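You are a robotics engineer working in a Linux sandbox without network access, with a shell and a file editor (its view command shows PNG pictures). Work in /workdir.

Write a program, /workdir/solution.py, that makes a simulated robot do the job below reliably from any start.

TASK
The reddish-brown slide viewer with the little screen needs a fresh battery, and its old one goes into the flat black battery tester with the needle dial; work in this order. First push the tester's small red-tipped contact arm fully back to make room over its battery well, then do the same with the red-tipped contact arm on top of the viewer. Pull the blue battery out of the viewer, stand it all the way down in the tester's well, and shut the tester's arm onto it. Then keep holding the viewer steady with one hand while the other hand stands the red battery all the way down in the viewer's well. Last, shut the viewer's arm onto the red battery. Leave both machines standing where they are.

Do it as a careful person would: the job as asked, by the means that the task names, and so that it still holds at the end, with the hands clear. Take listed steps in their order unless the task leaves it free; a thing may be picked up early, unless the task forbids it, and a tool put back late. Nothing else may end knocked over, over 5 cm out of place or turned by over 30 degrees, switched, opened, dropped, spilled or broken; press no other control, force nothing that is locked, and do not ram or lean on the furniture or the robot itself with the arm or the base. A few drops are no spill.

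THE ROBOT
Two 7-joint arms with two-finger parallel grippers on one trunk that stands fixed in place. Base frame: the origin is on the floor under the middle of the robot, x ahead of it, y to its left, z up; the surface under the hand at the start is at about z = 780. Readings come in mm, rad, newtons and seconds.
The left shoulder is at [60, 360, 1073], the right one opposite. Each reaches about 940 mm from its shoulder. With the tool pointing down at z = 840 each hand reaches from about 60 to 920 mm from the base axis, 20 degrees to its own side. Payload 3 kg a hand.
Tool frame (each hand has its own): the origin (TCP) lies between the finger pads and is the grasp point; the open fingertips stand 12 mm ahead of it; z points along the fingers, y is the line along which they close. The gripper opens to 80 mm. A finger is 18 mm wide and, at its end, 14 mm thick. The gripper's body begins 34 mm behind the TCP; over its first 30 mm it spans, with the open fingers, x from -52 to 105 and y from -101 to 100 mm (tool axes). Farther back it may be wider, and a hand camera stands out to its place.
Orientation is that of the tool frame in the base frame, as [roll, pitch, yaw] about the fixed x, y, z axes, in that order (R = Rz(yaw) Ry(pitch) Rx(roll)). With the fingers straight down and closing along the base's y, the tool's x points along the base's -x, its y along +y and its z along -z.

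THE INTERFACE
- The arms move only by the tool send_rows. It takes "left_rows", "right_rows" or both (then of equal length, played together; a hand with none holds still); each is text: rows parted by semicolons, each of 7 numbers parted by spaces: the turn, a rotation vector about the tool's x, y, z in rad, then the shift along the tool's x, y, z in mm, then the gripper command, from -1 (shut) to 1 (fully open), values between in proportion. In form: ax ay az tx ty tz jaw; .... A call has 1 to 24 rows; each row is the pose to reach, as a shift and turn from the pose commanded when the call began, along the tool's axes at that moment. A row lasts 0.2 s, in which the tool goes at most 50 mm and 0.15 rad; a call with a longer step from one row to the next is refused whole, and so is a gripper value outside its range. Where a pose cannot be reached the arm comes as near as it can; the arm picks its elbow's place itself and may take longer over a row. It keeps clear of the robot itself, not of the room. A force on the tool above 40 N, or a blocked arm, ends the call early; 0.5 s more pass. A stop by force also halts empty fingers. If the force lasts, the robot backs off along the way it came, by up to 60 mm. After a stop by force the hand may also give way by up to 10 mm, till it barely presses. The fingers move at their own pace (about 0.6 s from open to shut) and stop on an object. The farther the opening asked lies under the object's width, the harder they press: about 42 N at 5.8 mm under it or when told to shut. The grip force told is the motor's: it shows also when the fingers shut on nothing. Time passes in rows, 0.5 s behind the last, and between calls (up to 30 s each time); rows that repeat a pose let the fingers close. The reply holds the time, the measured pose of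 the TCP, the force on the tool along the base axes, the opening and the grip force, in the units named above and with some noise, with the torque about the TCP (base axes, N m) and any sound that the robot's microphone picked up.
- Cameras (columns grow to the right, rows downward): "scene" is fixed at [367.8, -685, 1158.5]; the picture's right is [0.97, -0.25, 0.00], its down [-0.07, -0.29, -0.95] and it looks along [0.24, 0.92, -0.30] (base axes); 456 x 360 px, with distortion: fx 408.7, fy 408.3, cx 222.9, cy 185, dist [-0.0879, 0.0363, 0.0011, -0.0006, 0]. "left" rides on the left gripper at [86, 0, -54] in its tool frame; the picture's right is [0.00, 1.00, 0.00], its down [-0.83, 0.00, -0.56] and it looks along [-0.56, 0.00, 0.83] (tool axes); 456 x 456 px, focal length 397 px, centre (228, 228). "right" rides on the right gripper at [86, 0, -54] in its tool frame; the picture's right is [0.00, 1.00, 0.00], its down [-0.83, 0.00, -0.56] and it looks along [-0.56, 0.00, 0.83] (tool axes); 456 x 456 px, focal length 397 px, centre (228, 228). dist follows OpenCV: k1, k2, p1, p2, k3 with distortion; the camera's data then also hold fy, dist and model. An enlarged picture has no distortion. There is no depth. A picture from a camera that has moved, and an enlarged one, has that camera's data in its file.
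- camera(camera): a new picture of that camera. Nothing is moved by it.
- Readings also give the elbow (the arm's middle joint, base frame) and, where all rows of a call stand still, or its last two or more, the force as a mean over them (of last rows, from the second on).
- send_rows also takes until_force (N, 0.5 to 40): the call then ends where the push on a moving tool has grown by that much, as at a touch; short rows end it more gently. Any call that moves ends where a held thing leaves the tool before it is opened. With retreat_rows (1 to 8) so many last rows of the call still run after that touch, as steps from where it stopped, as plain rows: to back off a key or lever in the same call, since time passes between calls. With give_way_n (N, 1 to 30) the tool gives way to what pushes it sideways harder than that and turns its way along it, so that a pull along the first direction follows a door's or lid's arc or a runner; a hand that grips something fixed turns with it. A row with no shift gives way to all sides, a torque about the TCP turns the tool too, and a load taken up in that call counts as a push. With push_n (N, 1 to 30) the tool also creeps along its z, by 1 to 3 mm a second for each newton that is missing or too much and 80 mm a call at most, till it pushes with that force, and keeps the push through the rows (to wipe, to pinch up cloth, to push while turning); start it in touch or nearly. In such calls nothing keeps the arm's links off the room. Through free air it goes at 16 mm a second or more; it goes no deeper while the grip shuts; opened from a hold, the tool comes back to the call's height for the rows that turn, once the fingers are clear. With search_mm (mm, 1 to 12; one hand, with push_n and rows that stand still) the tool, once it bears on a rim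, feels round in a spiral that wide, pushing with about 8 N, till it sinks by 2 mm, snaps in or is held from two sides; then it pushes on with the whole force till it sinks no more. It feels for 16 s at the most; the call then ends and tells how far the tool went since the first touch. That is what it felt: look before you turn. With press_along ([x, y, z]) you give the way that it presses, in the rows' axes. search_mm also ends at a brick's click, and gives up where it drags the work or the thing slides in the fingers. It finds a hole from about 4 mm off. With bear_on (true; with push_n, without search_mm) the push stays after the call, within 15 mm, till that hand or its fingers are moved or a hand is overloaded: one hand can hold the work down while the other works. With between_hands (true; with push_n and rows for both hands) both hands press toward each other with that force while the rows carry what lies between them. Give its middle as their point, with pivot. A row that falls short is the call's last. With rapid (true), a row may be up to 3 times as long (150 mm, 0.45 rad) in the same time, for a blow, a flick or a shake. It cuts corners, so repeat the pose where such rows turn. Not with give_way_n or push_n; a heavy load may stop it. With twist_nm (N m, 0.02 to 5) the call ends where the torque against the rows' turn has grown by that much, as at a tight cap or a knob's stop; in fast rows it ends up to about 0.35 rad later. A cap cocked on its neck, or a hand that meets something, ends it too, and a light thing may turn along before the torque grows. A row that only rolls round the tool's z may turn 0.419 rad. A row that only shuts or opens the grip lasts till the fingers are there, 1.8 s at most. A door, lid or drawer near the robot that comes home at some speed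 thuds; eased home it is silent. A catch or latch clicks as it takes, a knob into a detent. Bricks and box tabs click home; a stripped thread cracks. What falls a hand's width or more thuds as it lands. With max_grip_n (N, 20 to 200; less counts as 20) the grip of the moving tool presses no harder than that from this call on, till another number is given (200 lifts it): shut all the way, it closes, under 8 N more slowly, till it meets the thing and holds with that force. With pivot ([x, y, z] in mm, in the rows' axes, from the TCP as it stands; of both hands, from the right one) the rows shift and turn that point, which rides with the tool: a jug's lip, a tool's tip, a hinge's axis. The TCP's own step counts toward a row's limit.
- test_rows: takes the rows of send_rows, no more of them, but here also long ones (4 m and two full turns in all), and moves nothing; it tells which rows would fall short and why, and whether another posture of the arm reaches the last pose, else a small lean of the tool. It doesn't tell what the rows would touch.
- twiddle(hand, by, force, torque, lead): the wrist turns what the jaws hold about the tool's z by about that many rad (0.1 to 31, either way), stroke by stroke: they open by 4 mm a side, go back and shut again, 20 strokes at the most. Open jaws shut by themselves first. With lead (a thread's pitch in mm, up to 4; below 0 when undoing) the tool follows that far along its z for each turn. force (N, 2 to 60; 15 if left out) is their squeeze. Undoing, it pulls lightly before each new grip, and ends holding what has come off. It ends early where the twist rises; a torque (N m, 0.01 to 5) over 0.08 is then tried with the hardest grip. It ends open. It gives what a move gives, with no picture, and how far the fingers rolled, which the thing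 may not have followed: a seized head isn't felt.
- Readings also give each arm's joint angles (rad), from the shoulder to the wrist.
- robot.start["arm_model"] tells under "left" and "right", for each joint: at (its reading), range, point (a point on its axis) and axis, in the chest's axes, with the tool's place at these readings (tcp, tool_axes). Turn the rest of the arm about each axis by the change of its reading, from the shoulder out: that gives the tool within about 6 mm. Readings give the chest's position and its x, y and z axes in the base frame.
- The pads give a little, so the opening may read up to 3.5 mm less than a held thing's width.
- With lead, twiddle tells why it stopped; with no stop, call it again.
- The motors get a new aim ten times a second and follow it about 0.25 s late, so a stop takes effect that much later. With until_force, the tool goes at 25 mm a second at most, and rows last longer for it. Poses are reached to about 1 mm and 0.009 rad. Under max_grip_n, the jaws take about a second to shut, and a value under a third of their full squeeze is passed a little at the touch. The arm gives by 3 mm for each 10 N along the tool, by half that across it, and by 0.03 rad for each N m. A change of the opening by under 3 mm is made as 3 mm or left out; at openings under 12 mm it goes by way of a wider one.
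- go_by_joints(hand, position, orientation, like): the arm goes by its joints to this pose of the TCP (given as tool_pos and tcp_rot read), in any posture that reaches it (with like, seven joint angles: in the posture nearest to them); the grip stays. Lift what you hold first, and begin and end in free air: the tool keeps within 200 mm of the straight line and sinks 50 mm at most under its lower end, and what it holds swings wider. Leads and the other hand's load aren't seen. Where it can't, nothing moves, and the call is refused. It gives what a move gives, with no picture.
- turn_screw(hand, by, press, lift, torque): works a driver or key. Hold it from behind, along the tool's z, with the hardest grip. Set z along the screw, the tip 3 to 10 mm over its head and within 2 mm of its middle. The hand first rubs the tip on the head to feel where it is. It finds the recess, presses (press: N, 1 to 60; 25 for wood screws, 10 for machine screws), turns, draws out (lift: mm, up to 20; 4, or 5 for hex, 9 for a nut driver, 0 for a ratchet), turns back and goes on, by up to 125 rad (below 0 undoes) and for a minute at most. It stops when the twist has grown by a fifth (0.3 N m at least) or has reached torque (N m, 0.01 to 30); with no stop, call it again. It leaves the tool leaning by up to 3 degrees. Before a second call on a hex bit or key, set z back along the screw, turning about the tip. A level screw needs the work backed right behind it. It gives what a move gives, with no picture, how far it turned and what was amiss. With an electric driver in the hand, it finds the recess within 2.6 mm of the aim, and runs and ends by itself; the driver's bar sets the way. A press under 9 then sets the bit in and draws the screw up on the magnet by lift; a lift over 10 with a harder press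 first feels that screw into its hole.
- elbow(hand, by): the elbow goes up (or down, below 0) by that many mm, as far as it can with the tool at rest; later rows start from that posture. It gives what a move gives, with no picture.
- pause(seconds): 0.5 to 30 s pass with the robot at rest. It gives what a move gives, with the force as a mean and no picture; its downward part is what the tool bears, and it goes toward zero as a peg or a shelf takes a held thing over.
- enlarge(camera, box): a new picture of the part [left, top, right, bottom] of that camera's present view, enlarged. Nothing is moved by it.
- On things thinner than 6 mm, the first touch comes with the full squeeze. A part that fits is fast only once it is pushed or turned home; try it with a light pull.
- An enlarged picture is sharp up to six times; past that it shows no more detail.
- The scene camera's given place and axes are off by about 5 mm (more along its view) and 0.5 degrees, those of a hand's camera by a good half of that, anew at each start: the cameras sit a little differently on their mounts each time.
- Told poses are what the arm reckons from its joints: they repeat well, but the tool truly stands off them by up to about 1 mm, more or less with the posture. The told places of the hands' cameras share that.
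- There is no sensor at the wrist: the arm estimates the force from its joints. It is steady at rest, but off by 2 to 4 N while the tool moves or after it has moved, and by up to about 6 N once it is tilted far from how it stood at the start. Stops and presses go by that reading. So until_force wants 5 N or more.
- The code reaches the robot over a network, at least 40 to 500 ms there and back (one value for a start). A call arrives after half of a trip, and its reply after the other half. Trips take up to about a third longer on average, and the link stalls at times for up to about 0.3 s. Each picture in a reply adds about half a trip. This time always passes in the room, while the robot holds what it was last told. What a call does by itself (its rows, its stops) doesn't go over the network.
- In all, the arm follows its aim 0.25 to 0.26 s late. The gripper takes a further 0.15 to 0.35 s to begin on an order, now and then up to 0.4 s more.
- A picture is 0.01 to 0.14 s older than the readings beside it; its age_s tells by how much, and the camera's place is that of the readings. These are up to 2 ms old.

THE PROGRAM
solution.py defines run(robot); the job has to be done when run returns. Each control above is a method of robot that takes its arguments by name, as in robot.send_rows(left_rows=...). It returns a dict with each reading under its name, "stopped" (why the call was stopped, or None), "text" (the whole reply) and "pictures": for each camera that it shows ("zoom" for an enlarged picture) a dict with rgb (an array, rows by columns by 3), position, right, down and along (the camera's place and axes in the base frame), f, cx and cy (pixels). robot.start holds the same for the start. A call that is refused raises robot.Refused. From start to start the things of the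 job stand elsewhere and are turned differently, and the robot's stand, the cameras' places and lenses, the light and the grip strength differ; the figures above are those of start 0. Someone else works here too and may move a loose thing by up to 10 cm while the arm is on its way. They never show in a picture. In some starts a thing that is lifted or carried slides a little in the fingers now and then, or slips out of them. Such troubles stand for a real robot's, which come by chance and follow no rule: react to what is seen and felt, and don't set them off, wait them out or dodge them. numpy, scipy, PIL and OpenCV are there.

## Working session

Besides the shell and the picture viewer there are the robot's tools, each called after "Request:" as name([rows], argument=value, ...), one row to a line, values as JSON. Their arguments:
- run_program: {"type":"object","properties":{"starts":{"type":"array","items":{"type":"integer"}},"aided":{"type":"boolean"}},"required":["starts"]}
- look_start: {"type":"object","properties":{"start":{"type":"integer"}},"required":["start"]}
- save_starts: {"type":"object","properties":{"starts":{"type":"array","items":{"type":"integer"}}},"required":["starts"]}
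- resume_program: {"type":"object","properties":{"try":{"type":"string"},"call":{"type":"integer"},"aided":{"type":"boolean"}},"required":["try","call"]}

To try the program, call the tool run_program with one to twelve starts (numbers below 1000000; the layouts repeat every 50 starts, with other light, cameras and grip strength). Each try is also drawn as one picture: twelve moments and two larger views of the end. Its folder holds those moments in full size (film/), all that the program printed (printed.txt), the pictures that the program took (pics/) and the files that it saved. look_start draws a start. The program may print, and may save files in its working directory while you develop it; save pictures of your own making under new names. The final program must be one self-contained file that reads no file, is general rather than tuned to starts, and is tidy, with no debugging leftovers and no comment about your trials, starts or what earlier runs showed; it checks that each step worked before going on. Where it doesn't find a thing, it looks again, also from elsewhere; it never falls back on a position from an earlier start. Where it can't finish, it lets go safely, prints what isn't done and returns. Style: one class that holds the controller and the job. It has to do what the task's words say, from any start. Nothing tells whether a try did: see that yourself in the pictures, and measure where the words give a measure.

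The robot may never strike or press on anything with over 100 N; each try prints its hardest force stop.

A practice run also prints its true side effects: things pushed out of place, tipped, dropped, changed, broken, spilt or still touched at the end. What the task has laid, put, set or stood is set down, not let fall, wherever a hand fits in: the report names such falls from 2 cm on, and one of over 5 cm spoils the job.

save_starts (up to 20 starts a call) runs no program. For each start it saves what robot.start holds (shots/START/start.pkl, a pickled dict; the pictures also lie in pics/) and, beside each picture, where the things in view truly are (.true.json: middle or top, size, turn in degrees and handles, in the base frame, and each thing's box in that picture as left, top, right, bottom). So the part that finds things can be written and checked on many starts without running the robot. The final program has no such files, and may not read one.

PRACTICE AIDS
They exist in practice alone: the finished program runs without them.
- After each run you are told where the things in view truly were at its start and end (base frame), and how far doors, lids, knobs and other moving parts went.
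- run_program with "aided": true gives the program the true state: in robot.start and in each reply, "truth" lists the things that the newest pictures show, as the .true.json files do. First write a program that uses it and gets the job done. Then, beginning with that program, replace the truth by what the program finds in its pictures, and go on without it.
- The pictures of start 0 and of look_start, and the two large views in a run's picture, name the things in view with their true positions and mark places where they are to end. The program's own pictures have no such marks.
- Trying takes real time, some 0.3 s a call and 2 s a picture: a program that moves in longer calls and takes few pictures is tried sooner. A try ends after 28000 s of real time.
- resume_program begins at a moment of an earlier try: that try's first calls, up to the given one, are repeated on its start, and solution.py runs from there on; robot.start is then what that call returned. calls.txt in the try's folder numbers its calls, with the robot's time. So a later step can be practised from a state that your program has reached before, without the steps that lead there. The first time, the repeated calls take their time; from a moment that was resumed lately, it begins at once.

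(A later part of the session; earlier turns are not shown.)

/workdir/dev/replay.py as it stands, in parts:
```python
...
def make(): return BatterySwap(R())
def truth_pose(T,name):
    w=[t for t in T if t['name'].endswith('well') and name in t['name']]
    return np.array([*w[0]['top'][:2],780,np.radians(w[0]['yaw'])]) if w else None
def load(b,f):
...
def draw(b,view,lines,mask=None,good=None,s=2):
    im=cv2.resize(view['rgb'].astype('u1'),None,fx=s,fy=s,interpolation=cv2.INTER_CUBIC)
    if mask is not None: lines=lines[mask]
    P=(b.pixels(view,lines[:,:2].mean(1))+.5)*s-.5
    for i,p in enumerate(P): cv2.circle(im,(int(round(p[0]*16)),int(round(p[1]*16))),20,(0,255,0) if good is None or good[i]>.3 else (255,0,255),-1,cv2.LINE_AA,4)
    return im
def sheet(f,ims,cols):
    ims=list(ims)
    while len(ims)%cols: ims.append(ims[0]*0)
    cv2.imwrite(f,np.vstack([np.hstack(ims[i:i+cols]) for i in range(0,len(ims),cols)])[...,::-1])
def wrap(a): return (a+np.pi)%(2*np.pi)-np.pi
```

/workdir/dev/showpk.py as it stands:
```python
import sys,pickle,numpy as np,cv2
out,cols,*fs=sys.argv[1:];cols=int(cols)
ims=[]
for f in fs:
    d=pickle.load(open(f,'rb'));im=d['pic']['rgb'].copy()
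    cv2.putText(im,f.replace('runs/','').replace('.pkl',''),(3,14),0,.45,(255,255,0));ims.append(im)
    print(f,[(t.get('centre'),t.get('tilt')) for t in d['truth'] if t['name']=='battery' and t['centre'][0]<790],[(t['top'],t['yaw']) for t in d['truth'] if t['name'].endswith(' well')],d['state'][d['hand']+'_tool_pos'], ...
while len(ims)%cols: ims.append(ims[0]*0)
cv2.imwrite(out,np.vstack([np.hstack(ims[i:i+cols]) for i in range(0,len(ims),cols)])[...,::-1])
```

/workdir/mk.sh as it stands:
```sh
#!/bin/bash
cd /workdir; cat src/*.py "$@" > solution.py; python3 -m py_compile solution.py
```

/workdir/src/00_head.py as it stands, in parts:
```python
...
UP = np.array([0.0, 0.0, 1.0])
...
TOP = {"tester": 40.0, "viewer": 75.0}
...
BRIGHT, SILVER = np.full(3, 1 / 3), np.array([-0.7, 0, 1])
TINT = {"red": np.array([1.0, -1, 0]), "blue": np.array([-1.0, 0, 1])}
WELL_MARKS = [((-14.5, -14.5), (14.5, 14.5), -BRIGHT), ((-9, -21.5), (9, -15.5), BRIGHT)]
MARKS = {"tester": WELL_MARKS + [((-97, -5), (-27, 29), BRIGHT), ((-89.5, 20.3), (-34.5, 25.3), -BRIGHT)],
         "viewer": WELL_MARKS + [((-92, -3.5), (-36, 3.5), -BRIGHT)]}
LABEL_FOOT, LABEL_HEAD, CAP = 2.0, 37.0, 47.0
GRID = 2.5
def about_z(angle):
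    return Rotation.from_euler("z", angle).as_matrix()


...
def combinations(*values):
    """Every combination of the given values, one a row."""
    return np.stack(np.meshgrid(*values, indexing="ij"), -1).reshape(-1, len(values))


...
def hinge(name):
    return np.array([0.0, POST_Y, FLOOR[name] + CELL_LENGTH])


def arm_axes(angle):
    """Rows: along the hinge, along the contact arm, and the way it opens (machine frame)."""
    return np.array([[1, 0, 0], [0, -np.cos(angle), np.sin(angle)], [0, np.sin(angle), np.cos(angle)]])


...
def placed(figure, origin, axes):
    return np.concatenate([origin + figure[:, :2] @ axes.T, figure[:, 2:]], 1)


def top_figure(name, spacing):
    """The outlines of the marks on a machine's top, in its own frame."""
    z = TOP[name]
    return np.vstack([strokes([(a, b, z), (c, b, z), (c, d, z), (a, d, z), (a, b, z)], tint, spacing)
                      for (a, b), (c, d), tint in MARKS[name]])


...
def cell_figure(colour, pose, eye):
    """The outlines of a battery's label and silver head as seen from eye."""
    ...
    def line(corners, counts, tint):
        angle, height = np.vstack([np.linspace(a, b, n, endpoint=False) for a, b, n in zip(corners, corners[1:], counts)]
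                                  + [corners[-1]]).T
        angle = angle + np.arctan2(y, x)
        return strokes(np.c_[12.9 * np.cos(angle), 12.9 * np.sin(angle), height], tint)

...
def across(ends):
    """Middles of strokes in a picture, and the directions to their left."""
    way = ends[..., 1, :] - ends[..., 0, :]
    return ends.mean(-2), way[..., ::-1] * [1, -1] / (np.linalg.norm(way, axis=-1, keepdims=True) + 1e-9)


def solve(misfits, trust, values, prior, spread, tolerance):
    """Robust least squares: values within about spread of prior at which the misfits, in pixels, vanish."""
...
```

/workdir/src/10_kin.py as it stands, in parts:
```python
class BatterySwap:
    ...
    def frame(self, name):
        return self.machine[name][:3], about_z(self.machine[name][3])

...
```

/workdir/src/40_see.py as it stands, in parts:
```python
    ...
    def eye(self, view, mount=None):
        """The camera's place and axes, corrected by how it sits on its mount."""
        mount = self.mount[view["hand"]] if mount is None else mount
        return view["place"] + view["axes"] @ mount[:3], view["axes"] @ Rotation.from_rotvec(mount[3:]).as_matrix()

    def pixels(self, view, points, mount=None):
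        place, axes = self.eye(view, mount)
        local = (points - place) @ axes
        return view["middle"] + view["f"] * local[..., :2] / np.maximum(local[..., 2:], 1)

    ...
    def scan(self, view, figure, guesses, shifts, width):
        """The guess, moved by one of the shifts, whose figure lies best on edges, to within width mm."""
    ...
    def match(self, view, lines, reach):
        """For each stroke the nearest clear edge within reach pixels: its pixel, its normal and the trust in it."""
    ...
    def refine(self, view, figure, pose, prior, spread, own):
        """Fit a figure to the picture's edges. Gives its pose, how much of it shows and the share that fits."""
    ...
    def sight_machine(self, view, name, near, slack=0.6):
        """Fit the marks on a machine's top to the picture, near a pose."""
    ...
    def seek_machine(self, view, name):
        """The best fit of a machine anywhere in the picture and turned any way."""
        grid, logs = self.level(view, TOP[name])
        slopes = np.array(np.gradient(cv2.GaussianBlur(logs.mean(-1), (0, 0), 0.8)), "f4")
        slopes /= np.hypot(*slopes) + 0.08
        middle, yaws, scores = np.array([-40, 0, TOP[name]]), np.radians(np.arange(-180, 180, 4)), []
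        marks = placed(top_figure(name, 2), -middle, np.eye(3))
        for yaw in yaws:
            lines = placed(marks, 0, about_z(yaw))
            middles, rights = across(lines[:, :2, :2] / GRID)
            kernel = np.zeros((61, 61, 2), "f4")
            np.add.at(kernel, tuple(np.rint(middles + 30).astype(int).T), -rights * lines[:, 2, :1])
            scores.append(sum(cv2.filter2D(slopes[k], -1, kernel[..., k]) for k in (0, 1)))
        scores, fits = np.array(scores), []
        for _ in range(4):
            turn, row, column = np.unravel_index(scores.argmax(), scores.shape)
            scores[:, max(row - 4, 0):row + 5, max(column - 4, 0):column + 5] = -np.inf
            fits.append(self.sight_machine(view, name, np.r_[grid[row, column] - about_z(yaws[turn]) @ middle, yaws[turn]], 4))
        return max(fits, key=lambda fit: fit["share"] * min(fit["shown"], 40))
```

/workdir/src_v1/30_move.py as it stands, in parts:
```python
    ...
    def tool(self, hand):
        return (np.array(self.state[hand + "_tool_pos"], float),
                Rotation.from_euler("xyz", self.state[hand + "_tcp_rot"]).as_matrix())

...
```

```bash
cd /workdir && python3 - <<'E'
s=open('src/40_see.py').read()
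s=s.replace("np.array([-40, 0, TOP[name]])","np.array([-35, -22, TOP[name]])")
s=s.replace("""        scores, fits = np.array(scores), []
""","""        scores, fits = np.array(scores) * (cv2.GaussianBlur(logs @ PAINT[name], (0, 0), 2) > 0.25), []
""")
s=s.replace('''            fits.append(self.sight_machine(view, name, np.r_[grid[row, column] - about_z(yaws[turn]) @ middle, yaws[turn]], 4))
''','''            pose = np.r_[grid[row, column] - about_z(yaws[turn]) @ middle, yaws[turn]]
            fits.append(self.sight_machine(view, name, pose, 4))
''')
s+='''    def fit_mount(self, hand, name, fits):
        """Find how the camera sits on its mount from fits of one machine in pictures from all round."""
        def misfits(values):
            return np.concatenate([fit["misfits"](np.r_[values[:2], self.table, values[2]], values[3:]) for fit in fits])

        prior = np.r_[fits[0]["pose"][[0, 1, 3]], np.zeros(6)]
        values, spread = prior, np.array([10, 10, 0.1, 3, 3, 4, 0.006, 0.006, 0.006])
        for tolerance in (50, 3, 1):
            values = solve(misfits, np.concatenate([fit["trust"] for fit in fits]), values, prior, spread, tolerance)
        self.machine[name], self.mount[hand] = np.r_[values[:2], self.table, values[2]], values[3:]
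        return np.sqrt(np.average(misfits(values) ** 2, weights=np.concatenate([fit["trust"] for fit in fits])))

'''
open('src/40_see.py','w').write(s)
s=open('src/00_head.py').read()
s=s.replace("WELL_MARKS = [",'PAINT = {"tester": -BRIGHT, "viewer": np.array([1.0, -2, 1])}\nWELL_MARKS = [',1)
open('src/00_head.py','w').write(s)
E
./mk.sh; cd dev; cat > t_cal.py <<'E'
from replay import *
import collections
M={};res=collections.defaultdict(list)
for run in sorted(glob.glob('/workdir/runs/01[01]_*')):
    b=make();out=[]
    for hand,name in(('right','viewer'),('left','tester')):
        fits=[]
        for f in sorted(glob.glob(run+f'/*_{name}_calib.pkl')):
            d,v=load(b,f);p=b.machine[name].copy();fits.append(b.sight_machine(v,name,p,4))
        rms=b.fit_mount(hand,name,fits);e=b.machine[name]-p
        out.append(f"{name[0]} {[round(float(f['share']),2) for f in fits]} e{e[:2].round(1)} {np.degrees(wrap(e[3])):.1f} m{b.mount[hand][:3].round(1)}{np.degrees(b.mount[hand][3:]).round(2)} {rms:.2f}")
    M[run]=b.mount;print(run[-11:],' | '.join(out))
    for f in sorted(glob.glob(run+'/*.pkl')):
        d,v=load(b,f)
        for name in(('viewer','tester') if d['name']==None else (d['name'],)):
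            if name not in MARKS or truth_pose(d['truth'],name) is None or d['tag'] not in('calib','before','after','placed'):continue
            fit=b.sight_machine(v,name,b.machine[name])
            if fit['share']<.7: continue
            r=fit['misfits'](fit['pose']);L=top_figure(name,3)[fit['mask']]
            mid=L[:,:2].mean(1);t=L[:,1]-L[:,0];n=np.cross(UP,t/np.linalg.norm(t,axis=1,keepdims=True))
            W=placed(np.stack([mid,mid+n*.1,mid],1),fit['pose'][:3],about_z(fit['pose'][3]));P=b.pixels(v,W[:,:2]);_,lf=across(b.pixels(v,placed(L,fit['pose'][:3],about_z(fit['pose'][3]))[:,:2]));k=((P[:,1]-P[:,0])*lf).sum(1)*10
            for ri,ki,m,nn,tr in zip(r,k,mid,n,fit['trust']):
                a=int(abs(nn[1])>.5);res[name,'XY'[a],round(float(m[a]),1),int(nn[a])].append((m[a]-ri/ki*nn[a],tr))
pickle.dump(M,open('mounts.pkl','wb'))
for k in sorted(res):
    a=np.array(res[k]);g=a[:,1]>.3;print(k,len(a),f'{g.mean():.2f}',np.median(a[g,0]).round(2),a[g,0].std().round(2))
E
export OMP_NUM_THREADS=1; python3 t_cal.py
```

```text
/010_start0 v [0.95, 0.92, 0.89] e[0.1 0.1] -0.5 m[ 0.4 -2.8 -0.9][ 0.13 -0.05 -0.04] 0.41 | t [0.91, 0.9, 0.92] e[-1.8  0.1] 0.1 m[0.3 2.  1.6][ 0.15 -0.18 -0.11] 0.40
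/010_start1 v [0.9, 0.92, 0.86] e[-1.  -0.5] -0.1 m[-0.8  0.5 -0.6][ 0.   -0.04 -0.  ] 0.37 | t [0.95, 0.9, 0.91] e[-0.5 -0.9] 0.0 m[ 2.9  2.5 -2.3][0.22 0.16 0.02] 0.42
/010_start2 v [0.94, 0.83, 0.86] e[-1.1 -0.3] -0.1 m[ 1.   0.2 -7.9][-0.1   0.04  0.  ] 1.29 | t [0.94, 0.92, 0.89] e[-2.6 -0.3] 0.3 m[ 2.1  1.7 -0.6][ 0.08  0.06 -0.01] 0.38
010_start22 v [0.83, 0.84, 0.92] e[-0.3  1. ] 0.5 m[-0.2  0.3 -0.2][-0.08 -0.12 -0.06] 0.49 | t [0.94, 0.87, 0.91] e[-0.8 -0.4] 0.0 m[3.7 1.8 5. ][0.16 0.17 0.02] 0.42
010_start24 v [0.92, 0.93, 0.92] e[-1.2  0.5] -0.5 m[-0.6 -1.9 -1.3][0.02 0.06 0.04] 0.54 | t [0.92, 0.9, 0.89] e[-2.1  1.3] 0.3 m[-0.9 -0.9  3.8][-0.51 -0.08 -0.07] 0.42
010_start39 v [0.9, 0.87, 0.95] e[1.1 1.3] -0.1 m[ 0.9  2.1 -1.4][-0.18 -0.07 -0.04] 0.36 | t [0.93, 0.92, 0.89] e[-1.  -1.6] 0.2 m[ 0.8 -2.9 -4.8][ 0.03 -0.09 -0.13] 0.40
/011_start0 v [0.88, 0.92, 0.87] e[ 0.  -0.5] -0.5 m[ 0.5 -2.4 -4. ][ 0.09 -0.07 -0.09] 0.31 | t [0.94, 0.91, 0.91] e[-1.8  0.2] 0.1 m[-0.1  1.6  1.7][ 0.05 -0.09 -0.06] 0.38
011_start22 v [0.86, 0.92, 0.93] e[-0.4  1.1] 0.5 m[-0.4  0.4 -0.3][-0.05 -0.06 -0.02] 0.52 | t [0.94, 0.86, 0.89] e[-0.7 -0.4] 0.1 m[4.  1.5 4.9][ 0.06  0.12 -0.04] 0.37
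/011_start3 v [0.85, 0.95, 0.95] e[-0.8 -0.6] -0.8 m[ 0.2 -0.9 -3.3][0.09 0.02 0.  ] 0.33 | t [0.87, 0.92, 0.87] e[-0.6  1.3] 0.5 m[-0.  -1.2  2.1][-0.12  0.18  0.12] 0.44
011_start39 v [0.9, 0.86, 0.92] e[1.2 1.3] -0.2 m[ 0.7  2.8 -2. ][-0.03  0.02  0.  ] 0.36 | t [0.94, 0.93, 0.91] e[-1.  -1.6] 0.2 m[ 0.4 -2.7 -4.9][ 0.07  0.02 -0.04] 0.44
/011_start4 v [0.94, 0.87, 0.95] e[0.7 0.6] 0.3 m[-3.3  0.4 -3.9][-0.04 -0.09  0.02] 0.49 | t [0.88, 0.92, 0.91] e[-0.8 -0.8] 0.1 m[ 3.2 -3.4 -5.3][-0.36  0.09 -0.  ] 0.40
/011_start5 v [0.84, 0.95, 0.66] e[-0.8 -0.2] -0.6 m[ 0.6  2.3 -7.5][-0.1   0.09  0.04] 0.64 | t [0.94, 0.9, 0.93] e[ 0.3 -0.5] -0.1 m[ 1.5 -1.7  4.9][ 0.59 -0.04 -0.04] 0.52
/011_start6 v [0.94, 0.91, 0.89] e[-0.7 -0.2] 0.4 m[-1.3  0.2 -3.1][-0.03 -0.1  -0.02] 0.44 | t [0.93, 0.86, 0.89] e[-1.4 -0.7] 0.5 m[-1.5 -0.9 -1.4][-0.04 -0.16 -0.05] 0.47
011_start61 v [0.9, 0.95, 0.91] e[-0.3  0.6] -0.4 m[-0.9 -0.1 -1.9][0.06 0.13 0.1 ] 0.49 | t [0.94, 0.92, 0.89] e[-0.2  0.5] 0.4 m[-2.3 -1.2 -6.3][ 0.01 -0.12 -0.04] 0.37
011_start62 v [0.96, 0.86, 0.95] e[1.1 0.1] -0.1 m[-1.7 -0.1  3.9][-0.25  0.07  0.1 ] 0.37 | t [0.9, 0.9, 0.92] e[-0.3 -1.6] -0.0 m[ 1.6  1.2 -2.2][0.02 0.11 0.01] 0.44
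/011_start7 v [0.89, 0.91, 0.87] e[-1.7 -0.2] 0.1 m[ 3.3 -2.4  1.3][ 0.13  0.05 -0.06] 0.39 | t [0.93, 0.94, 0.89] e[-1.6  1.9] -0.1 m[-1.4  1.3  1.2][ 0.37 -0.08 -0.03] 0.38
/011_start8 v [0.85, 0.93, 0.89] e[-0.4 -0.6] -0.4 m[-0.8  0.3 -2.2][ 0.08 -0.05 -0.02] 0.55 | t [0.91, 0.9, 0.93] e[0.4 0.2] 0.2 m[ 2.3 -0.2 -1.9][-0.14  0.15  0.07] 0.37
/011_start9 v [0.91, 0.89, 0.95] e[0.3 1. ] -0.1 m[-1.1 -0.9  3.2][ 0.02 -0.18 -0.06] 0.32 | t [0.92, 0.92, 0.84] e[ 0.  -0.8] -0.1 m[-0.6  1.6 -0.1][ 0.18 -0.14 -0.07] 0.38
('tester', 'X', -97.0, 1) 1023 0.78 -96.98 0.11
('tester', 'X', -89.5, 1) 154 0.88 -89.74 0.17
('tester', 'X', -34.5, -1) 232 0.39 -34.21 0.12
('tester', 'X', -27.0, -1) 1393 1.00 -26.96 0.14
('tester', 'X', -14.5, 1) 1027 0.98 -14.53 0.15
('tester', 'X', -9.0, 1) 166 0.72 -9.3 0.11
('tester', 'X', 9.0, -1) 144 0.99 8.96 0.17
('tester', 'X', 14.5, -1) 662 0.87 14.5 0.21
('tester', 'Y', -21.5, 1) 485 0.49 -21.54 0.29
('tester', 'Y', -15.5, -1) 391 0.29 -15.28 0.15
('tester', 'Y', -14.5, 1) 682 0.52 -14.43 0.21
('tester', 'Y', -5.0, 1) 2753 0.86 -5.11 0.14
('tester', 'Y', 14.5, -1) 539 0.68 14.73 0.21
('tester', 'Y', 20.3, 1) 1886 0.98 20.05 0.12
('tester', 'Y', 25.3, -1) 1846 0.94 25.48 0.12
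('tester', 'Y', 29.0, -1) 2286 0.96 29.09 0.13
('viewer', 'X', -92.0, 1) 364 0.57 -91.98 0.16
('viewer', 'X', -36.0, -1) 441 0.41 -36.15 0.18
('viewer', 'X', -14.5, 1) 794 0.97 -14.49 0.12
('viewer', 'X', -9.0, 1) 155 0.91 -9.05 0.14
('viewer', 'X', 9.0, -1) 158 0.82 9.11 0.15
('viewer', 'X', 14.5, -1) 898 0.96 14.52 0.12
('viewer', 'Y', -21.5, 1) 580 0.73 -21.64 0.15
('viewer', 'Y', -15.5, -1) 298 0.69 -15.36 0.17
('viewer', 'Y', -14.5, 1) 486 0.70 -14.49 0.19
('viewer', 'Y', -3.5, 1) 2662 0.98 -3.37 0.11
('viewer', 'Y', 3.5, -1) 2685 0.97 3.38 0.1
('viewer', 'Y', 14.5, -1) 474 0.77 14.55 0.17
```

```bash
cd /workdir && python3 - <<'E'
s=open('src/00_head.py').read()
s=s.replace("((-89.5, 20.3), (-34.5, 25.3), -BRIGHT)","((-89.7, 20.1), (-34.3, 25.4), -BRIGHT)").replace("((-92, -3.5), (-36, 3.5), -BRIGHT)","((-92, -3.4), (-36.1, 3.4), -BRIGHT)").replace("((-9, -21.5), (9, -15.5), BRIGHT)","((-9.1, -21.6), (9.1, -15.4), BRIGHT)")
open('src/00_head.py','w').write(s)
E
./mk.sh; cd dev; cat > t_dim.py <<'E'
from replay import *
import collections
from scipy.optimize import minimize
M=pickle.load(open('mounts.pkl','rb'))
data=[];cells=[]
for run in sorted(glob.glob('/workdir/runs/01[01]_*')):
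    for f in sorted(glob.glob(run+'/*.pkl')):
        b=make();b.mount=M[run];d,v=load(b,f);name=d['name']
        if name not in MARKS or truth_pose(d['truth'],name) is None or d['tag'] not in('calib','before','after','placed') or d['carried']:continue
        if not any(t['name']==name+' contact arm' for t in d['truth']): continue
        if name!='tester': continue
        fit=b.sight_machine(v,name,b.machine[name],3)
        if fit['share']<.8: continue
        b.machine[name]=fit['pose'];v.pop('logs');data.append((b,v,name,b.angle[name]))
        if len(data)>110: break
print(len(data))
def lines(b,v,name,ang,p):
    o,A=b.frame(name);C=o+A@hinge(name)+combinations([-p[0],p[0]],p[1:3],p[3:5])@arm_axes(ang)@A.T
    h=cv2.convexHull(b.pixels(v,C).astype('f4'),clockwise=True,returnPoints=False)[:,0]
    return C,h
p=np.array([8,28,41.5,0,5.])
for it in range(3):
    J=[];r=[];w=[]
    for b,v,name,ang in data:
        C,h=lines(b,v,name,ang,p);h=np.r_[h,h[0]]
        def mids(p):
            C,_=lines(b,v,name,ang,p);a,c=C[h[:-1]],C[h[1:]]
            return np.concatenate([np.stack([a+(c-a)*k,a+(c-a)*(k+.2),np.tile(TINT['red'],(len(a),1))],1) for k in(.2,.4,.6)])
        L=mids(p);t,lf,tr,_=b.match(v,L,4);m=lambda p:((b.pixels(v,mids(p)[:,:2].mean(1))-t)*lf).sum(1)
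        r0=m(p);r.append(r0);w.append(tr/(1+r0**2/2));J.append(np.stack([(m(p+e*.01)-r0)*100 for e in np.eye(5)],1))
    J,r,w=np.vstack(J),np.hstack(r),np.hstack(w);p=p-np.linalg.solve(J.T*w@J,J.T*w@r);print(p.round(2),w.mean(),np.sqrt(np.average(r*r,weights=w)))
E
export OMP_NUM_THREADS=1; python3 t_dim.py &
cat > t_dim2.py <<'E'
from replay import *
M=pickle.load(open('mounts.pkl','rb'))
ims=[]
for run in sorted(glob.glob('/workdir/runs/011_*')):
    for f in sorted(glob.glob(run+'/*left*lifted.pkl')+glob.glob(run+'/*left_red_before.pkl')):
        b=make();b.mount=M[run];d,v=load(b,f)
        if d['name']=='lost':continue
        tcp,T=b.tool(d['hand']);B=min([t for t in d['truth'] if t['name']=='battery'],key=lambda t:np.linalg.norm(t['centre']-tcp))
        col='red' if int(f.split('/')[-1][:2])>22 else 'blue';eye=b.eye(v)[0]
        pose=np.r_[B['centre'],np.arctan2(T[1,0],T[0,0]),0];fig=lambda p:cell_figure(col,p,eye)
        st=np.arange(-3,3.1,1);p0,_=b.scan(v,fig,[pose],combinations(st,st,[0]),1)
        fit=b.refine(v,fig,p0,pose,(4,4,.01,0,0),lambda o,p:False)
        r=np.full(68,np.nan);r[fit['mask']]=np.where(fit['trust']>.1,fit['misfits'](fit['pose']),np.nan)
        print(f[-40:],(fit['pose']-pose).round(1),round(fit['share'],2),round(fit['shown']),[round(float(np.nanmedian(r[a:c])),1) if np.isfinite(r[a:c]).any() else None for a,c in((3,11),(14,24),(27,35),(38,48),(48,51),(53,63),(65,68))])
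        ims.append(draw(b,v,fig(fit['pose']),fit['mask'],fit['trust'])[312:912,206:706])
sheet('/workdir/pics/a.png',ims[:8],4)
E
python3 t_dim2.py; wait
```

```text
/runs/011_start4/18_left_None_lifted.pkl [-1.  -0.2 -0.   0.   0. ] 0.54 55 [0.1, -0.4, None, 0.1, None, None, None]
r/runs/011_start4/25_left_red_before.pkl [-0.1  0.  -0.   0.   0. ] 0.72 68 [-0.8, -0.3, -0.2, -0.7, 0.7, -0.7, 0.2]
/runs/011_start4/27_left_None_lifted.pkl [-0.1 -0.3 -0.   0.   0. ] 0.56 56 [-0.7, -0.2, None, 0.3, None, -0.2, None]
/runs/011_start5/18_left_None_lifted.pkl [ 1.4 -1.4 -0.   0.   0. ] 0.68 56 [-0.0, -0.3, -0.7, -0.0, None, None, None]
r/runs/011_start5/25_left_red_before.pkl [ 1.7 -0.3 -0.   0.   0. ] 0.66 58 [None, -0.5, -0.5, -0.4, 0.1, 0.4, -0.1]
/runs/011_start5/27_left_None_lifted.pkl [-0.1 -0.2 -0.   0.   0. ] 0.55 56 [0.2, -0.5, None, -0.5, None, None, None]
/runs/011_start9/18_left_None_lifted.pkl [ 0.2 -0.1 -0.   0.   0. ] 0.42 55 [None, -0.8, -0.3, None, None, -0.0, None]
r/runs/011_start9/25_left_red_before.pkl [ 0.6 -0.9 -0.   0.   0. ] 0.64 68 [-0.5, -0.5, -0.4, -0.5, 0.2, -0.1, None]
/runs/011_start9/27_left_None_lifted.pkl [ 0.1 -1.1 -0.   0.   0. ] 0.53 56 [-0.4, -0.1, -0.7, -0.1, None, -0.1, 0.0]
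114
[ 8.   27.93 41.24  0.15  4.69] 0.508588639721169 1.0769875574941565
[ 8.   27.88 41.12  0.2   4.48] 0.5261490212641264 1.0127196106085679
[ 8.01 27.82 41.07  0.21  4.32] 0.5308223785862115 0.987572323709008
```

View /workdir/pics/a.png

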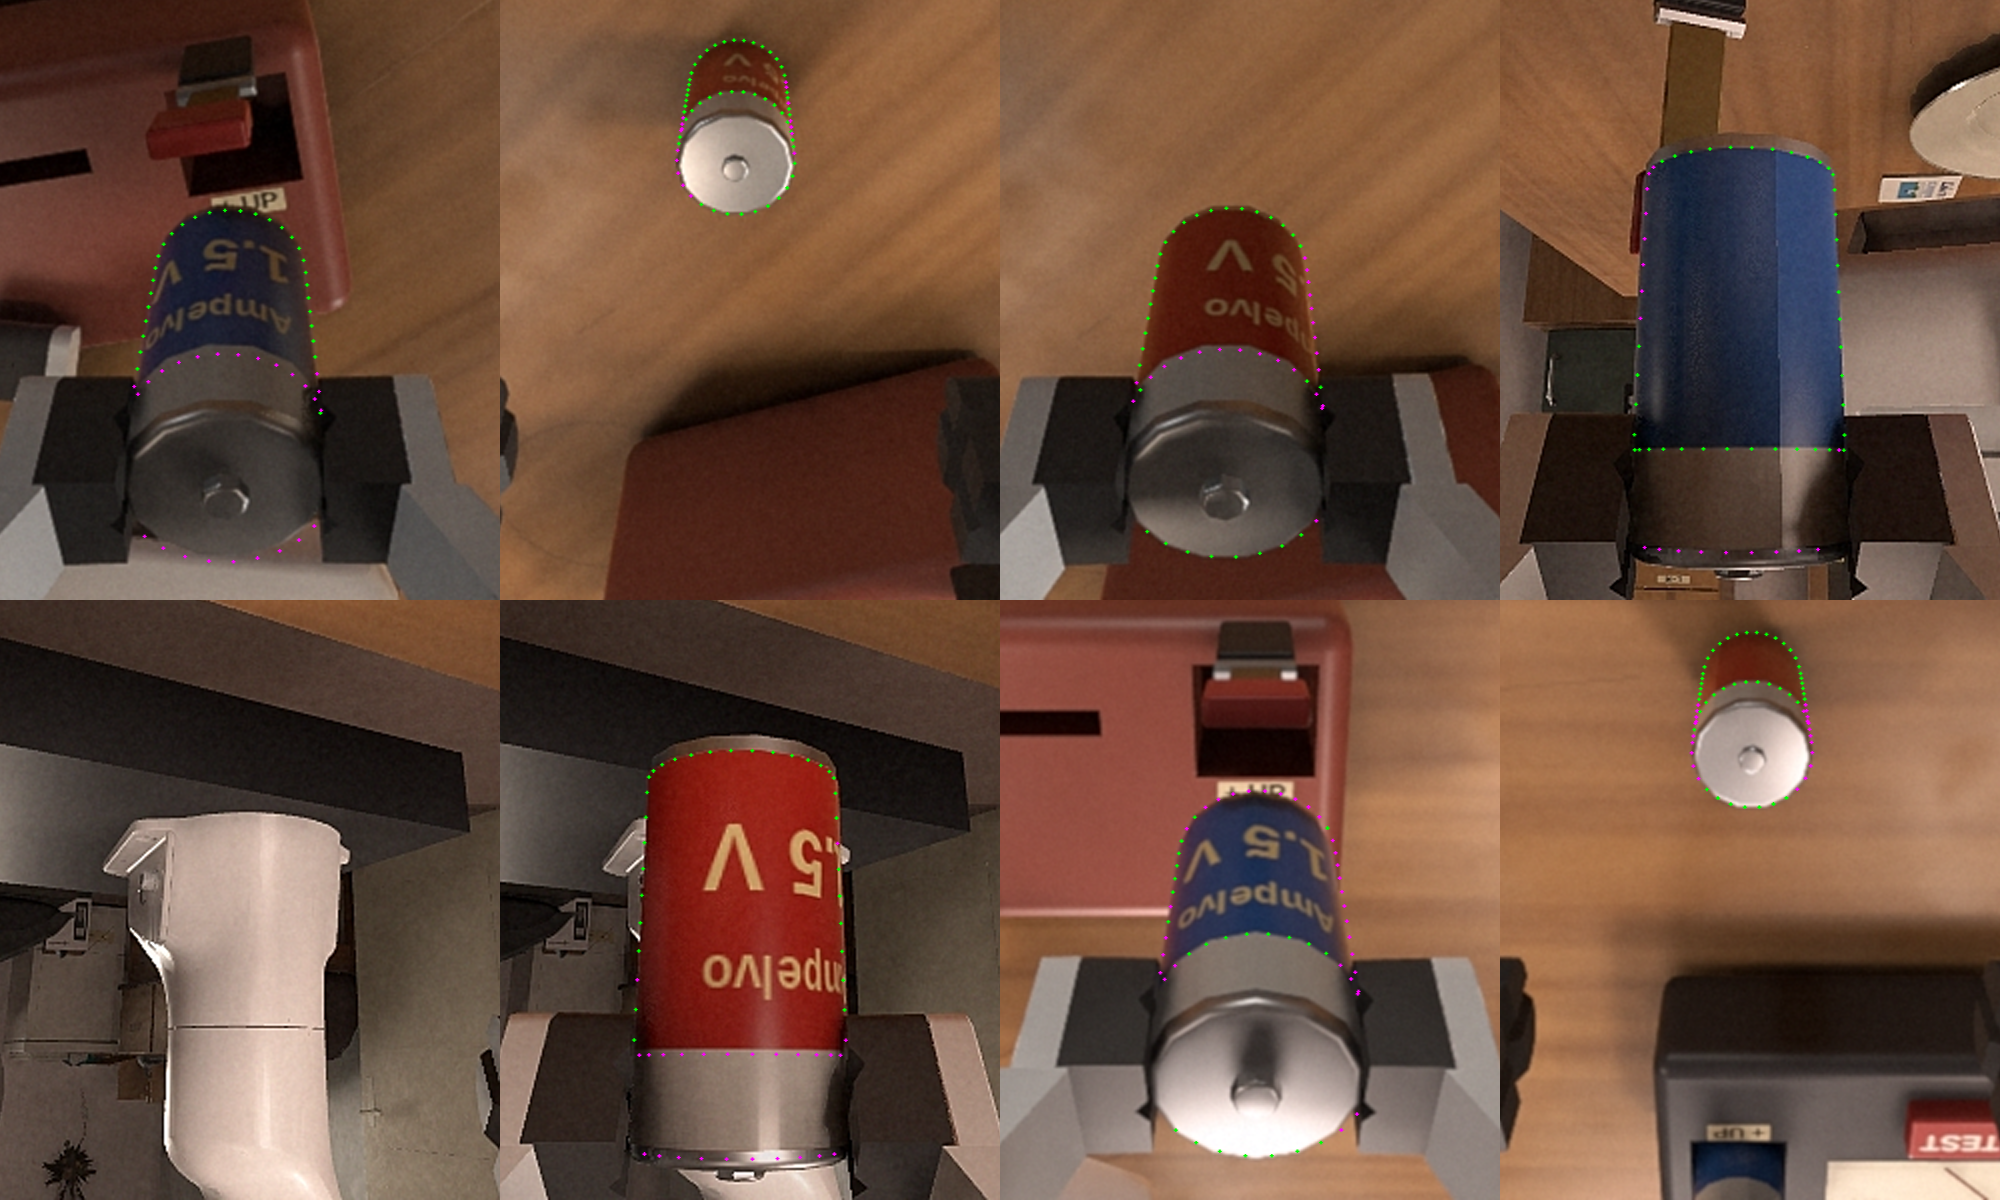

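```bash
cd /workdir && sed -i 's/np.c_\[12.9 \* np.cos(angle), 12.9 \* np.sin(angle), height\]/np.c_[OUTLINE * np.cos(angle), OUTLINE * np.sin(angle), height]/; s/^LABEL_FOOT, LABEL_HEAD, CAP = 2.0, 37.0, 47.0/LABEL_FOOT, LABEL_HEAD, CAP, OUTLINE = 2.0, 36.4, 47.0, 12.8/' src/00_head.py && ./mk.sh && cd dev && cat > t_cal2.py <<'E'
from replay import *
M=pickle.load(open('mounts.pkl','rb'))
for run in sorted(glob.glob('/workdir/runs/01[01]_*')):
    b=make();b.mount=M[run];A=[];B=[]
    for f in sorted(glob.glob(run+'/*right_viewer_calib.pkl')+glob.glob(run+'/*right_tester_[ba]*.pkl')):
        d,v=load(b,f)
        if truth_pose(d['truth'],d['name']) is None: continue
        fit=b.sight_machine(v,d['name'],b.machine[d['name']],4)
        if fit['share']>.7: (A if d['name']=='viewer' else B).append(fit)
    def mis(x): return np.concatenate([f['misfits'](np.r_[x[6:8],780,x[8]],x[:6]) for f in A]+[f['misfits'](np.r_[x[9+3*i:11+3*i],780,x[11+3*i]],x[:6]) for i,f in enumerate(B)])
    pr=np.concatenate([np.zeros(6)]+[f['pose'][[0,1,3]] for f in [A[0]]+B]);x=pr;sp=np.r_[3,3,4,.006,.006,.006,np.tile([10,10,.1],1+len(B))]
    for tol in(50,3,1): x=solve(mis,np.concatenate([f['trust'] for f in A+B]),x,pr,sp,tol)
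    print(run[-11:],len(B),b.mount['right'][:3].round(1),x[:3].round(1));M[run]['right']=x[:6]
pickle.dump(M,open('mounts.pkl','wb'))
E
cat > t_dim2.py <<'E'
from replay import *
M=pickle.load(open('mounts.pkl','rb'));D=[]
for run in sorted(glob.glob('/workdir/runs/01[01]_*')):
    for f in sorted(glob.glob(run+'/*lifted.pkl')+glob.glob(run+'/*red_before.pkl')):
        b=make();b.mount=M[run];d,v=load(b,f)
        if d['name']=='lost':continue
        tcp,T=b.tool(d['hand']);B=min([t for t in d['truth'] if t['name']=='battery'],key=lambda t:np.linalg.norm(t['centre']-tcp))
        if B['tilt'] or np.linalg.norm(B['centre']-tcp)>120 or d['tag']=='lifted' and d['state'][d['hand']+'_gripper_width']<20: continue
        col='red' if int(f.split('/')[-1][:2])>22 else 'blue'
        D.append([b,v,col,np.r_[B['centre'],np.arctan2(T[1,0],T[0,0]),0],d['tag'],f,None])
def setd(x): S.LABEL_FOOT,S.LABEL_HEAD,S.CAP,S.OUTLINE=x
x=np.array([S.LABEL_FOOT,S.LABEL_HEAD,S.CAP,S.OUTLINE])
for it in range(4):
    H=np.zeros((4,4));g=np.zeros(4);sh=[]
    for item in D:
        b,v,col,pose,tag,f,_=item;eye=b.eye(v)[0];fig=lambda p:cell_figure(col,p,eye);setd(x)
        st=np.arange(-3,3.1,1);p0,_=b.scan(v,fig,[pose],combinations(st,st,[0]),1)
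        sp=np.array([4,4,.5,0,0]);fit=b.refine(v,fig,p0,pose,sp,lambda o,p:False)
        if fit['shown']<30: continue
        p=fit['pose'];t,lf,tr,_=b.match(v,fig(p)[fit['mask']],3);m=lambda p:((b.pixels(v,fig(p)[fit['mask'],:2].mean(1))-t)*lf).sum(1)
        r=m(p);w=tr/(1+r*r/2)**2;Jp=np.stack([(m(p+e*.01)-r)*100 for e in np.eye(5)[:3]],1);Jd=[]
        for e in np.eye(4): setd(x+e*.01);Jd.append((m(p)-r)*100)
        J=np.c_[np.array(Jd).T,Jp];HH=J.T*w@J+np.diag(np.r_[0,0,0,0,1/sp[:3]**2]);gg=J.T*w@r+np.r_[0,0,0,0,(p-pose)[:3]/sp[:3]**2]
        K=HH[:4,4:]@np.linalg.inv(HH[4:,4:]);H+=HH[:4,:4]-K@HH[4:,:4];g+=gg[:4]-K@gg[4:];sh.append(fit['share'])
    x=x-np.linalg.solve(H,g);print(x.round(2),np.mean(sh),np.min(sh),len(sh))
E
export OMP_NUM_THREADS=1; python3 t_cal2.py; python3 t_dim2.py
```

```text
/010_start0 2 [ 0.4 -2.8 -0.9] [ 0.2 -3.2 -1.1]
/010_start1 8 [-0.8  0.5 -0.6] [-3.3 -0.7  4.6]
/010_start2 11 [ 1.   0.2 -7.9] [ 0.1  0.5 -3.3]
010_start22 2 [-0.2  0.3 -0.2] [-0.2 -0.2  3.4]
010_start24 5 [-0.6 -1.9 -1.3] [-1.1 -2.  -0.1]
010_start39 2 [ 0.9  2.1 -1.4] [0.9 1.8 1.8]
/011_start0 3 [ 0.5 -2.4 -4. ] [-1.  -3.7 -0.1]
011_start22 5 [-0.4  0.4 -0.3] [-2.7 -0.1  5.8]
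/011_start3 5 [ 0.2 -0.9 -3.3] [-1.4 -2.   0.8]
011_start39 5 [ 0.7  2.8 -2. ] [-1.3  1.5  3.5]
/011_start4 4 [-3.3  0.4 -3.9] [-4.3 -0.6 -0.9]
/011_start5 4 [ 0.6  2.3 -7.5] [-1.3  1.2 -1.8]
/011_start6 5 [-1.3  0.2 -3.1] [-3.   0.1 -1.6]
011_start61 5 [-0.9 -0.1 -1.9] [-1.7  0.4 -0.4]
011_start62 5 [-1.7 -0.1  3.9] [-3.1 -0.1  8.8]
/011_start7 5 [ 3.3 -2.4  1.3] [ 1.2 -2.6  5.5]
/011_start8 5 [-0.8  0.3 -2.2] [-2.7 -1.   2.5]
/011_start9 4 [-1.1 -0.9  3.2] [-0.7 -0.9  7.3]
[ 2.89 36.83 47.62 12.69] 0.7278941312015774 0.4589022176744249 45
[ 3.19 36.96 47.88 12.63] 0.7374635353853976 0.4700766894439137 45
[ 3.25 36.97 47.95 12.61] 0.7389652448610042 0.4806283432385815 45
[ 3.25 36.96 47.98 12.61] 0.739657526016396 0.46388949719229455 45
```

```bash
cd /workdir && python3 - <<'E'
import pickle,numpy as np,collections
c=collections.Counter();F=[];P=[]
for s in range(40):
    st=pickle.load(open(f'shots/{s}/start.pkl','rb'))
    for h in('left','right'):
        p=st['pictures'][h];c[tuple(sorted(p))]+=1;F.append((p['f'],p['cx'],p['cy'],*p['rgb'].shape[:2]));P.append(st[h+'_tool_pos']+st[h+'_tcp_rot']+[st['chest position'][2]])
print(c);F=np.array(F);print(F.min(0),F.max(0));P=np.array(P);print(P[::2].min(0),P[::2].max(0),P[1::2].min(0),P[1::2].max(0))
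E
grep -E "placed|lifted|down|grasped" runs/010_start24/printed.txt | cut -c1-200; python3 dev/showpk.py pics/a.png 4 runs/010_start24/{17,18,19,20,21}*.pkl runs/010_start24/{26,27,29,30}*.pkl runs/011_start8/{26,27,29}*.pkl | cut -c1-220
```

```text
Counter({('age_s', 'along', 'cx', 'cy', 'down', 'f', 'position', 'rgb', 'right'): 80})
[396.9 228.  228.  456.  456. ] [396.9 228.  228.  456.  456. ]
[ 4.0430e+02  4.3100e+01  1.0537e+03 -3.1420e+00 -2.0000e-03 -3.1420e+00
  1.0728e+03] [6.7340e+02 5.8420e+02 1.1535e+03 3.1420e+00 2.0000e-03 3.1420e+00
 1.0733e+03] [ 4.0910e+02 -4.3460e+02  1.0510e+03 -3.1420e+00 -3.0000e-03 -3.1420e+00
  1.0728e+03] [ 6.6240e+02 -1.2970e+02  1.1564e+03  3.1420e+00  2.0000e-03  3.1420e+00
  1.0733e+03]
 97.4 194 grasped 24.8 30.3 [0.2, 0.2, 1.1]
101.9 208 lifted None {'tester': 100.0, 'viewer': 100.0} [([726.0, -151.0, 935.0], 0), ([425.0, 1.0, 805.0], 0)]
117.2 238 down [0.1 0.5 3.8] stopped in row 12 (right hand): the force on the tool changed by as much as was asked; the commanded pose now lies on the row's line, as far along as the tool got [1.3, 0.
137.9 284 placed tester {'tester': 100.0, 'viewer': 100.0} [([590.0, 145.0, 820.0], 0), ([425.0, 1.0, 805.0], 0)]
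176.8 353 grasped 24.8 30.4 [0.4, -0.1, 1.2]
181.2 364 lifted None {'tester': 1.7, 'viewer': 100.0} [([590.0, 145.0, 820.0], 0), ([426.0, 1.0, 890.0], 0)]
204.6 413 down [-0.3  0.5 -0.2] stopped in row 13 (right hand): the force on the tool changed by as much as was asked; the commanded pose now lies on the row's line, as far along as the tool got [1.2,
207.4 420 placed viewer {'tester': 1.7, 'viewer': 100.0} [([590.0, 145.0, 820.0], 0), ([727.0, -150.0, 850.0], 0)]
runs/010_start24/17_right_None_grasped.pkl [([726.0, -150.0, 850.0], 0), ([425.0, 1.0, 805.0], 0)] [([587.0, 139.0, 795.0], -89.0), ([726.0, -150.0, 825.0], 139.0)] [725.7, -149.6, 870.7] 24.8 97.4
runs/010_start24/18_right_None_lifted.pkl [([726.0, -151.0, 935.0], 0), ([425.0, 1.0, 805.0], 0)] [([587.0, 139.0, 795.0], -89.0), ([726.0, -150.0, 825.0], 139.0)] [725.8, -150.1, 954.8] 24.8 101.9
runs/010_start24/19_right_tester_before.pkl [([589.0, 139.0, 905.0], 0), ([425.0, 1.0, 805.0], 0)] [([587.0, 139.0, 795.0], -89.0), ([726.0, -150.0, 825.0], 139.0)] [587.2, 138.7, 925.9] 24.8 112.2
runs/010_start24/20_right_tester_rim.pkl [([588.0, 140.0, 847.0], 0), ([425.0, 1.0, 805.0], 0)] [([587.0, 139.0, 795.0], -89.0), ([726.0, -150.0, 825.0], 139.0)] [586.7, 139.6, 871.4] 24.5 113.8
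runs/010_start24/21_right_tester_placed.pkl [([590.0, 145.0, 820.0], 0), ([425.0, 1.0, 805.0], 0)] [([588.0, 144.0, 795.0], -93.0), ([726.0, -150.0, 825.0], 139.0)] [587.6, 137.6, 921.8] 37.4 137.9
runs/010_start24/26_right_None_grasped.pkl [([590.0, 145.0, 820.0], 0), ([426.0, 1.0, 805.0], 0)] [([589.0, 144.0, 795.0], -93.0), ([726.0, -150.0, 825.0], 139.0)] [425.6, 0.6, 825.3] 24.8 176.8
runs/010_start24/27_right_None_lifted.pkl [([590.0, 145.0, 820.0], 0), ([426.0, 1.0, 890.0], 0)] [([589.0, 144.0, 795.0], -93.0), ([726.0, -150.0, 825.0], 139.0)] [425.3, 1.0, 910.0] 24.8 181.2
runs/010_start24/29_right_viewer_before.pkl [([590.0, 145.0, 820.0], 0), ([727.0, -148.0, 935.0], 0)] [([589.0, 144.0, 795.0], -93.0), ([726.0, -150.0, 825.0], 139.0)] [725.1, -148.0, 954.8] 24.8 198.3
runs/010_start24/30_right_viewer_rim.pkl [([590.0, 145.0, 820.0], 0), ([727.0, -150.0, 885.0], 0)] [([589.0, 144.0, 795.0], -93.0), ([726.0, -150.0, 825.0], 139.0)] [726.0, -149.8, 905.0] 24.8 200.7
runs/011_start8/26_right_None_grasped.pkl [([587.0, 191.0, 820.0], 0), ([442.0, 263.0, 805.0], 0)] [([586.0, 190.0, 795.0], -90.0), ([670.0, -20.0, 825.0], -153.0)] [443.1, 262.0, 825.5] 24.5 158.1
runs/011_start8/27_right_None_lifted.pkl [([587.0, 191.0, 820.0], 0), ([442.0, 263.0, 891.0], 0)] [([586.0, 190.0, 795.0], -90.0), ([670.0, -20.0, 825.0], -153.0)] [442.7, 262.1, 911.0] 24.5 160.2
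runs/011_start8/29_right_viewer_before.pkl [([587.0, 191.0, 820.0], 0), ([669.0, -21.0, 935.0], 6)] [([586.0, 190.0, 795.0], -90.0), ([670.0, -20.0, 825.0], -153.0)] [669.1, -18.4, 953.8] 24.8 177.9
```

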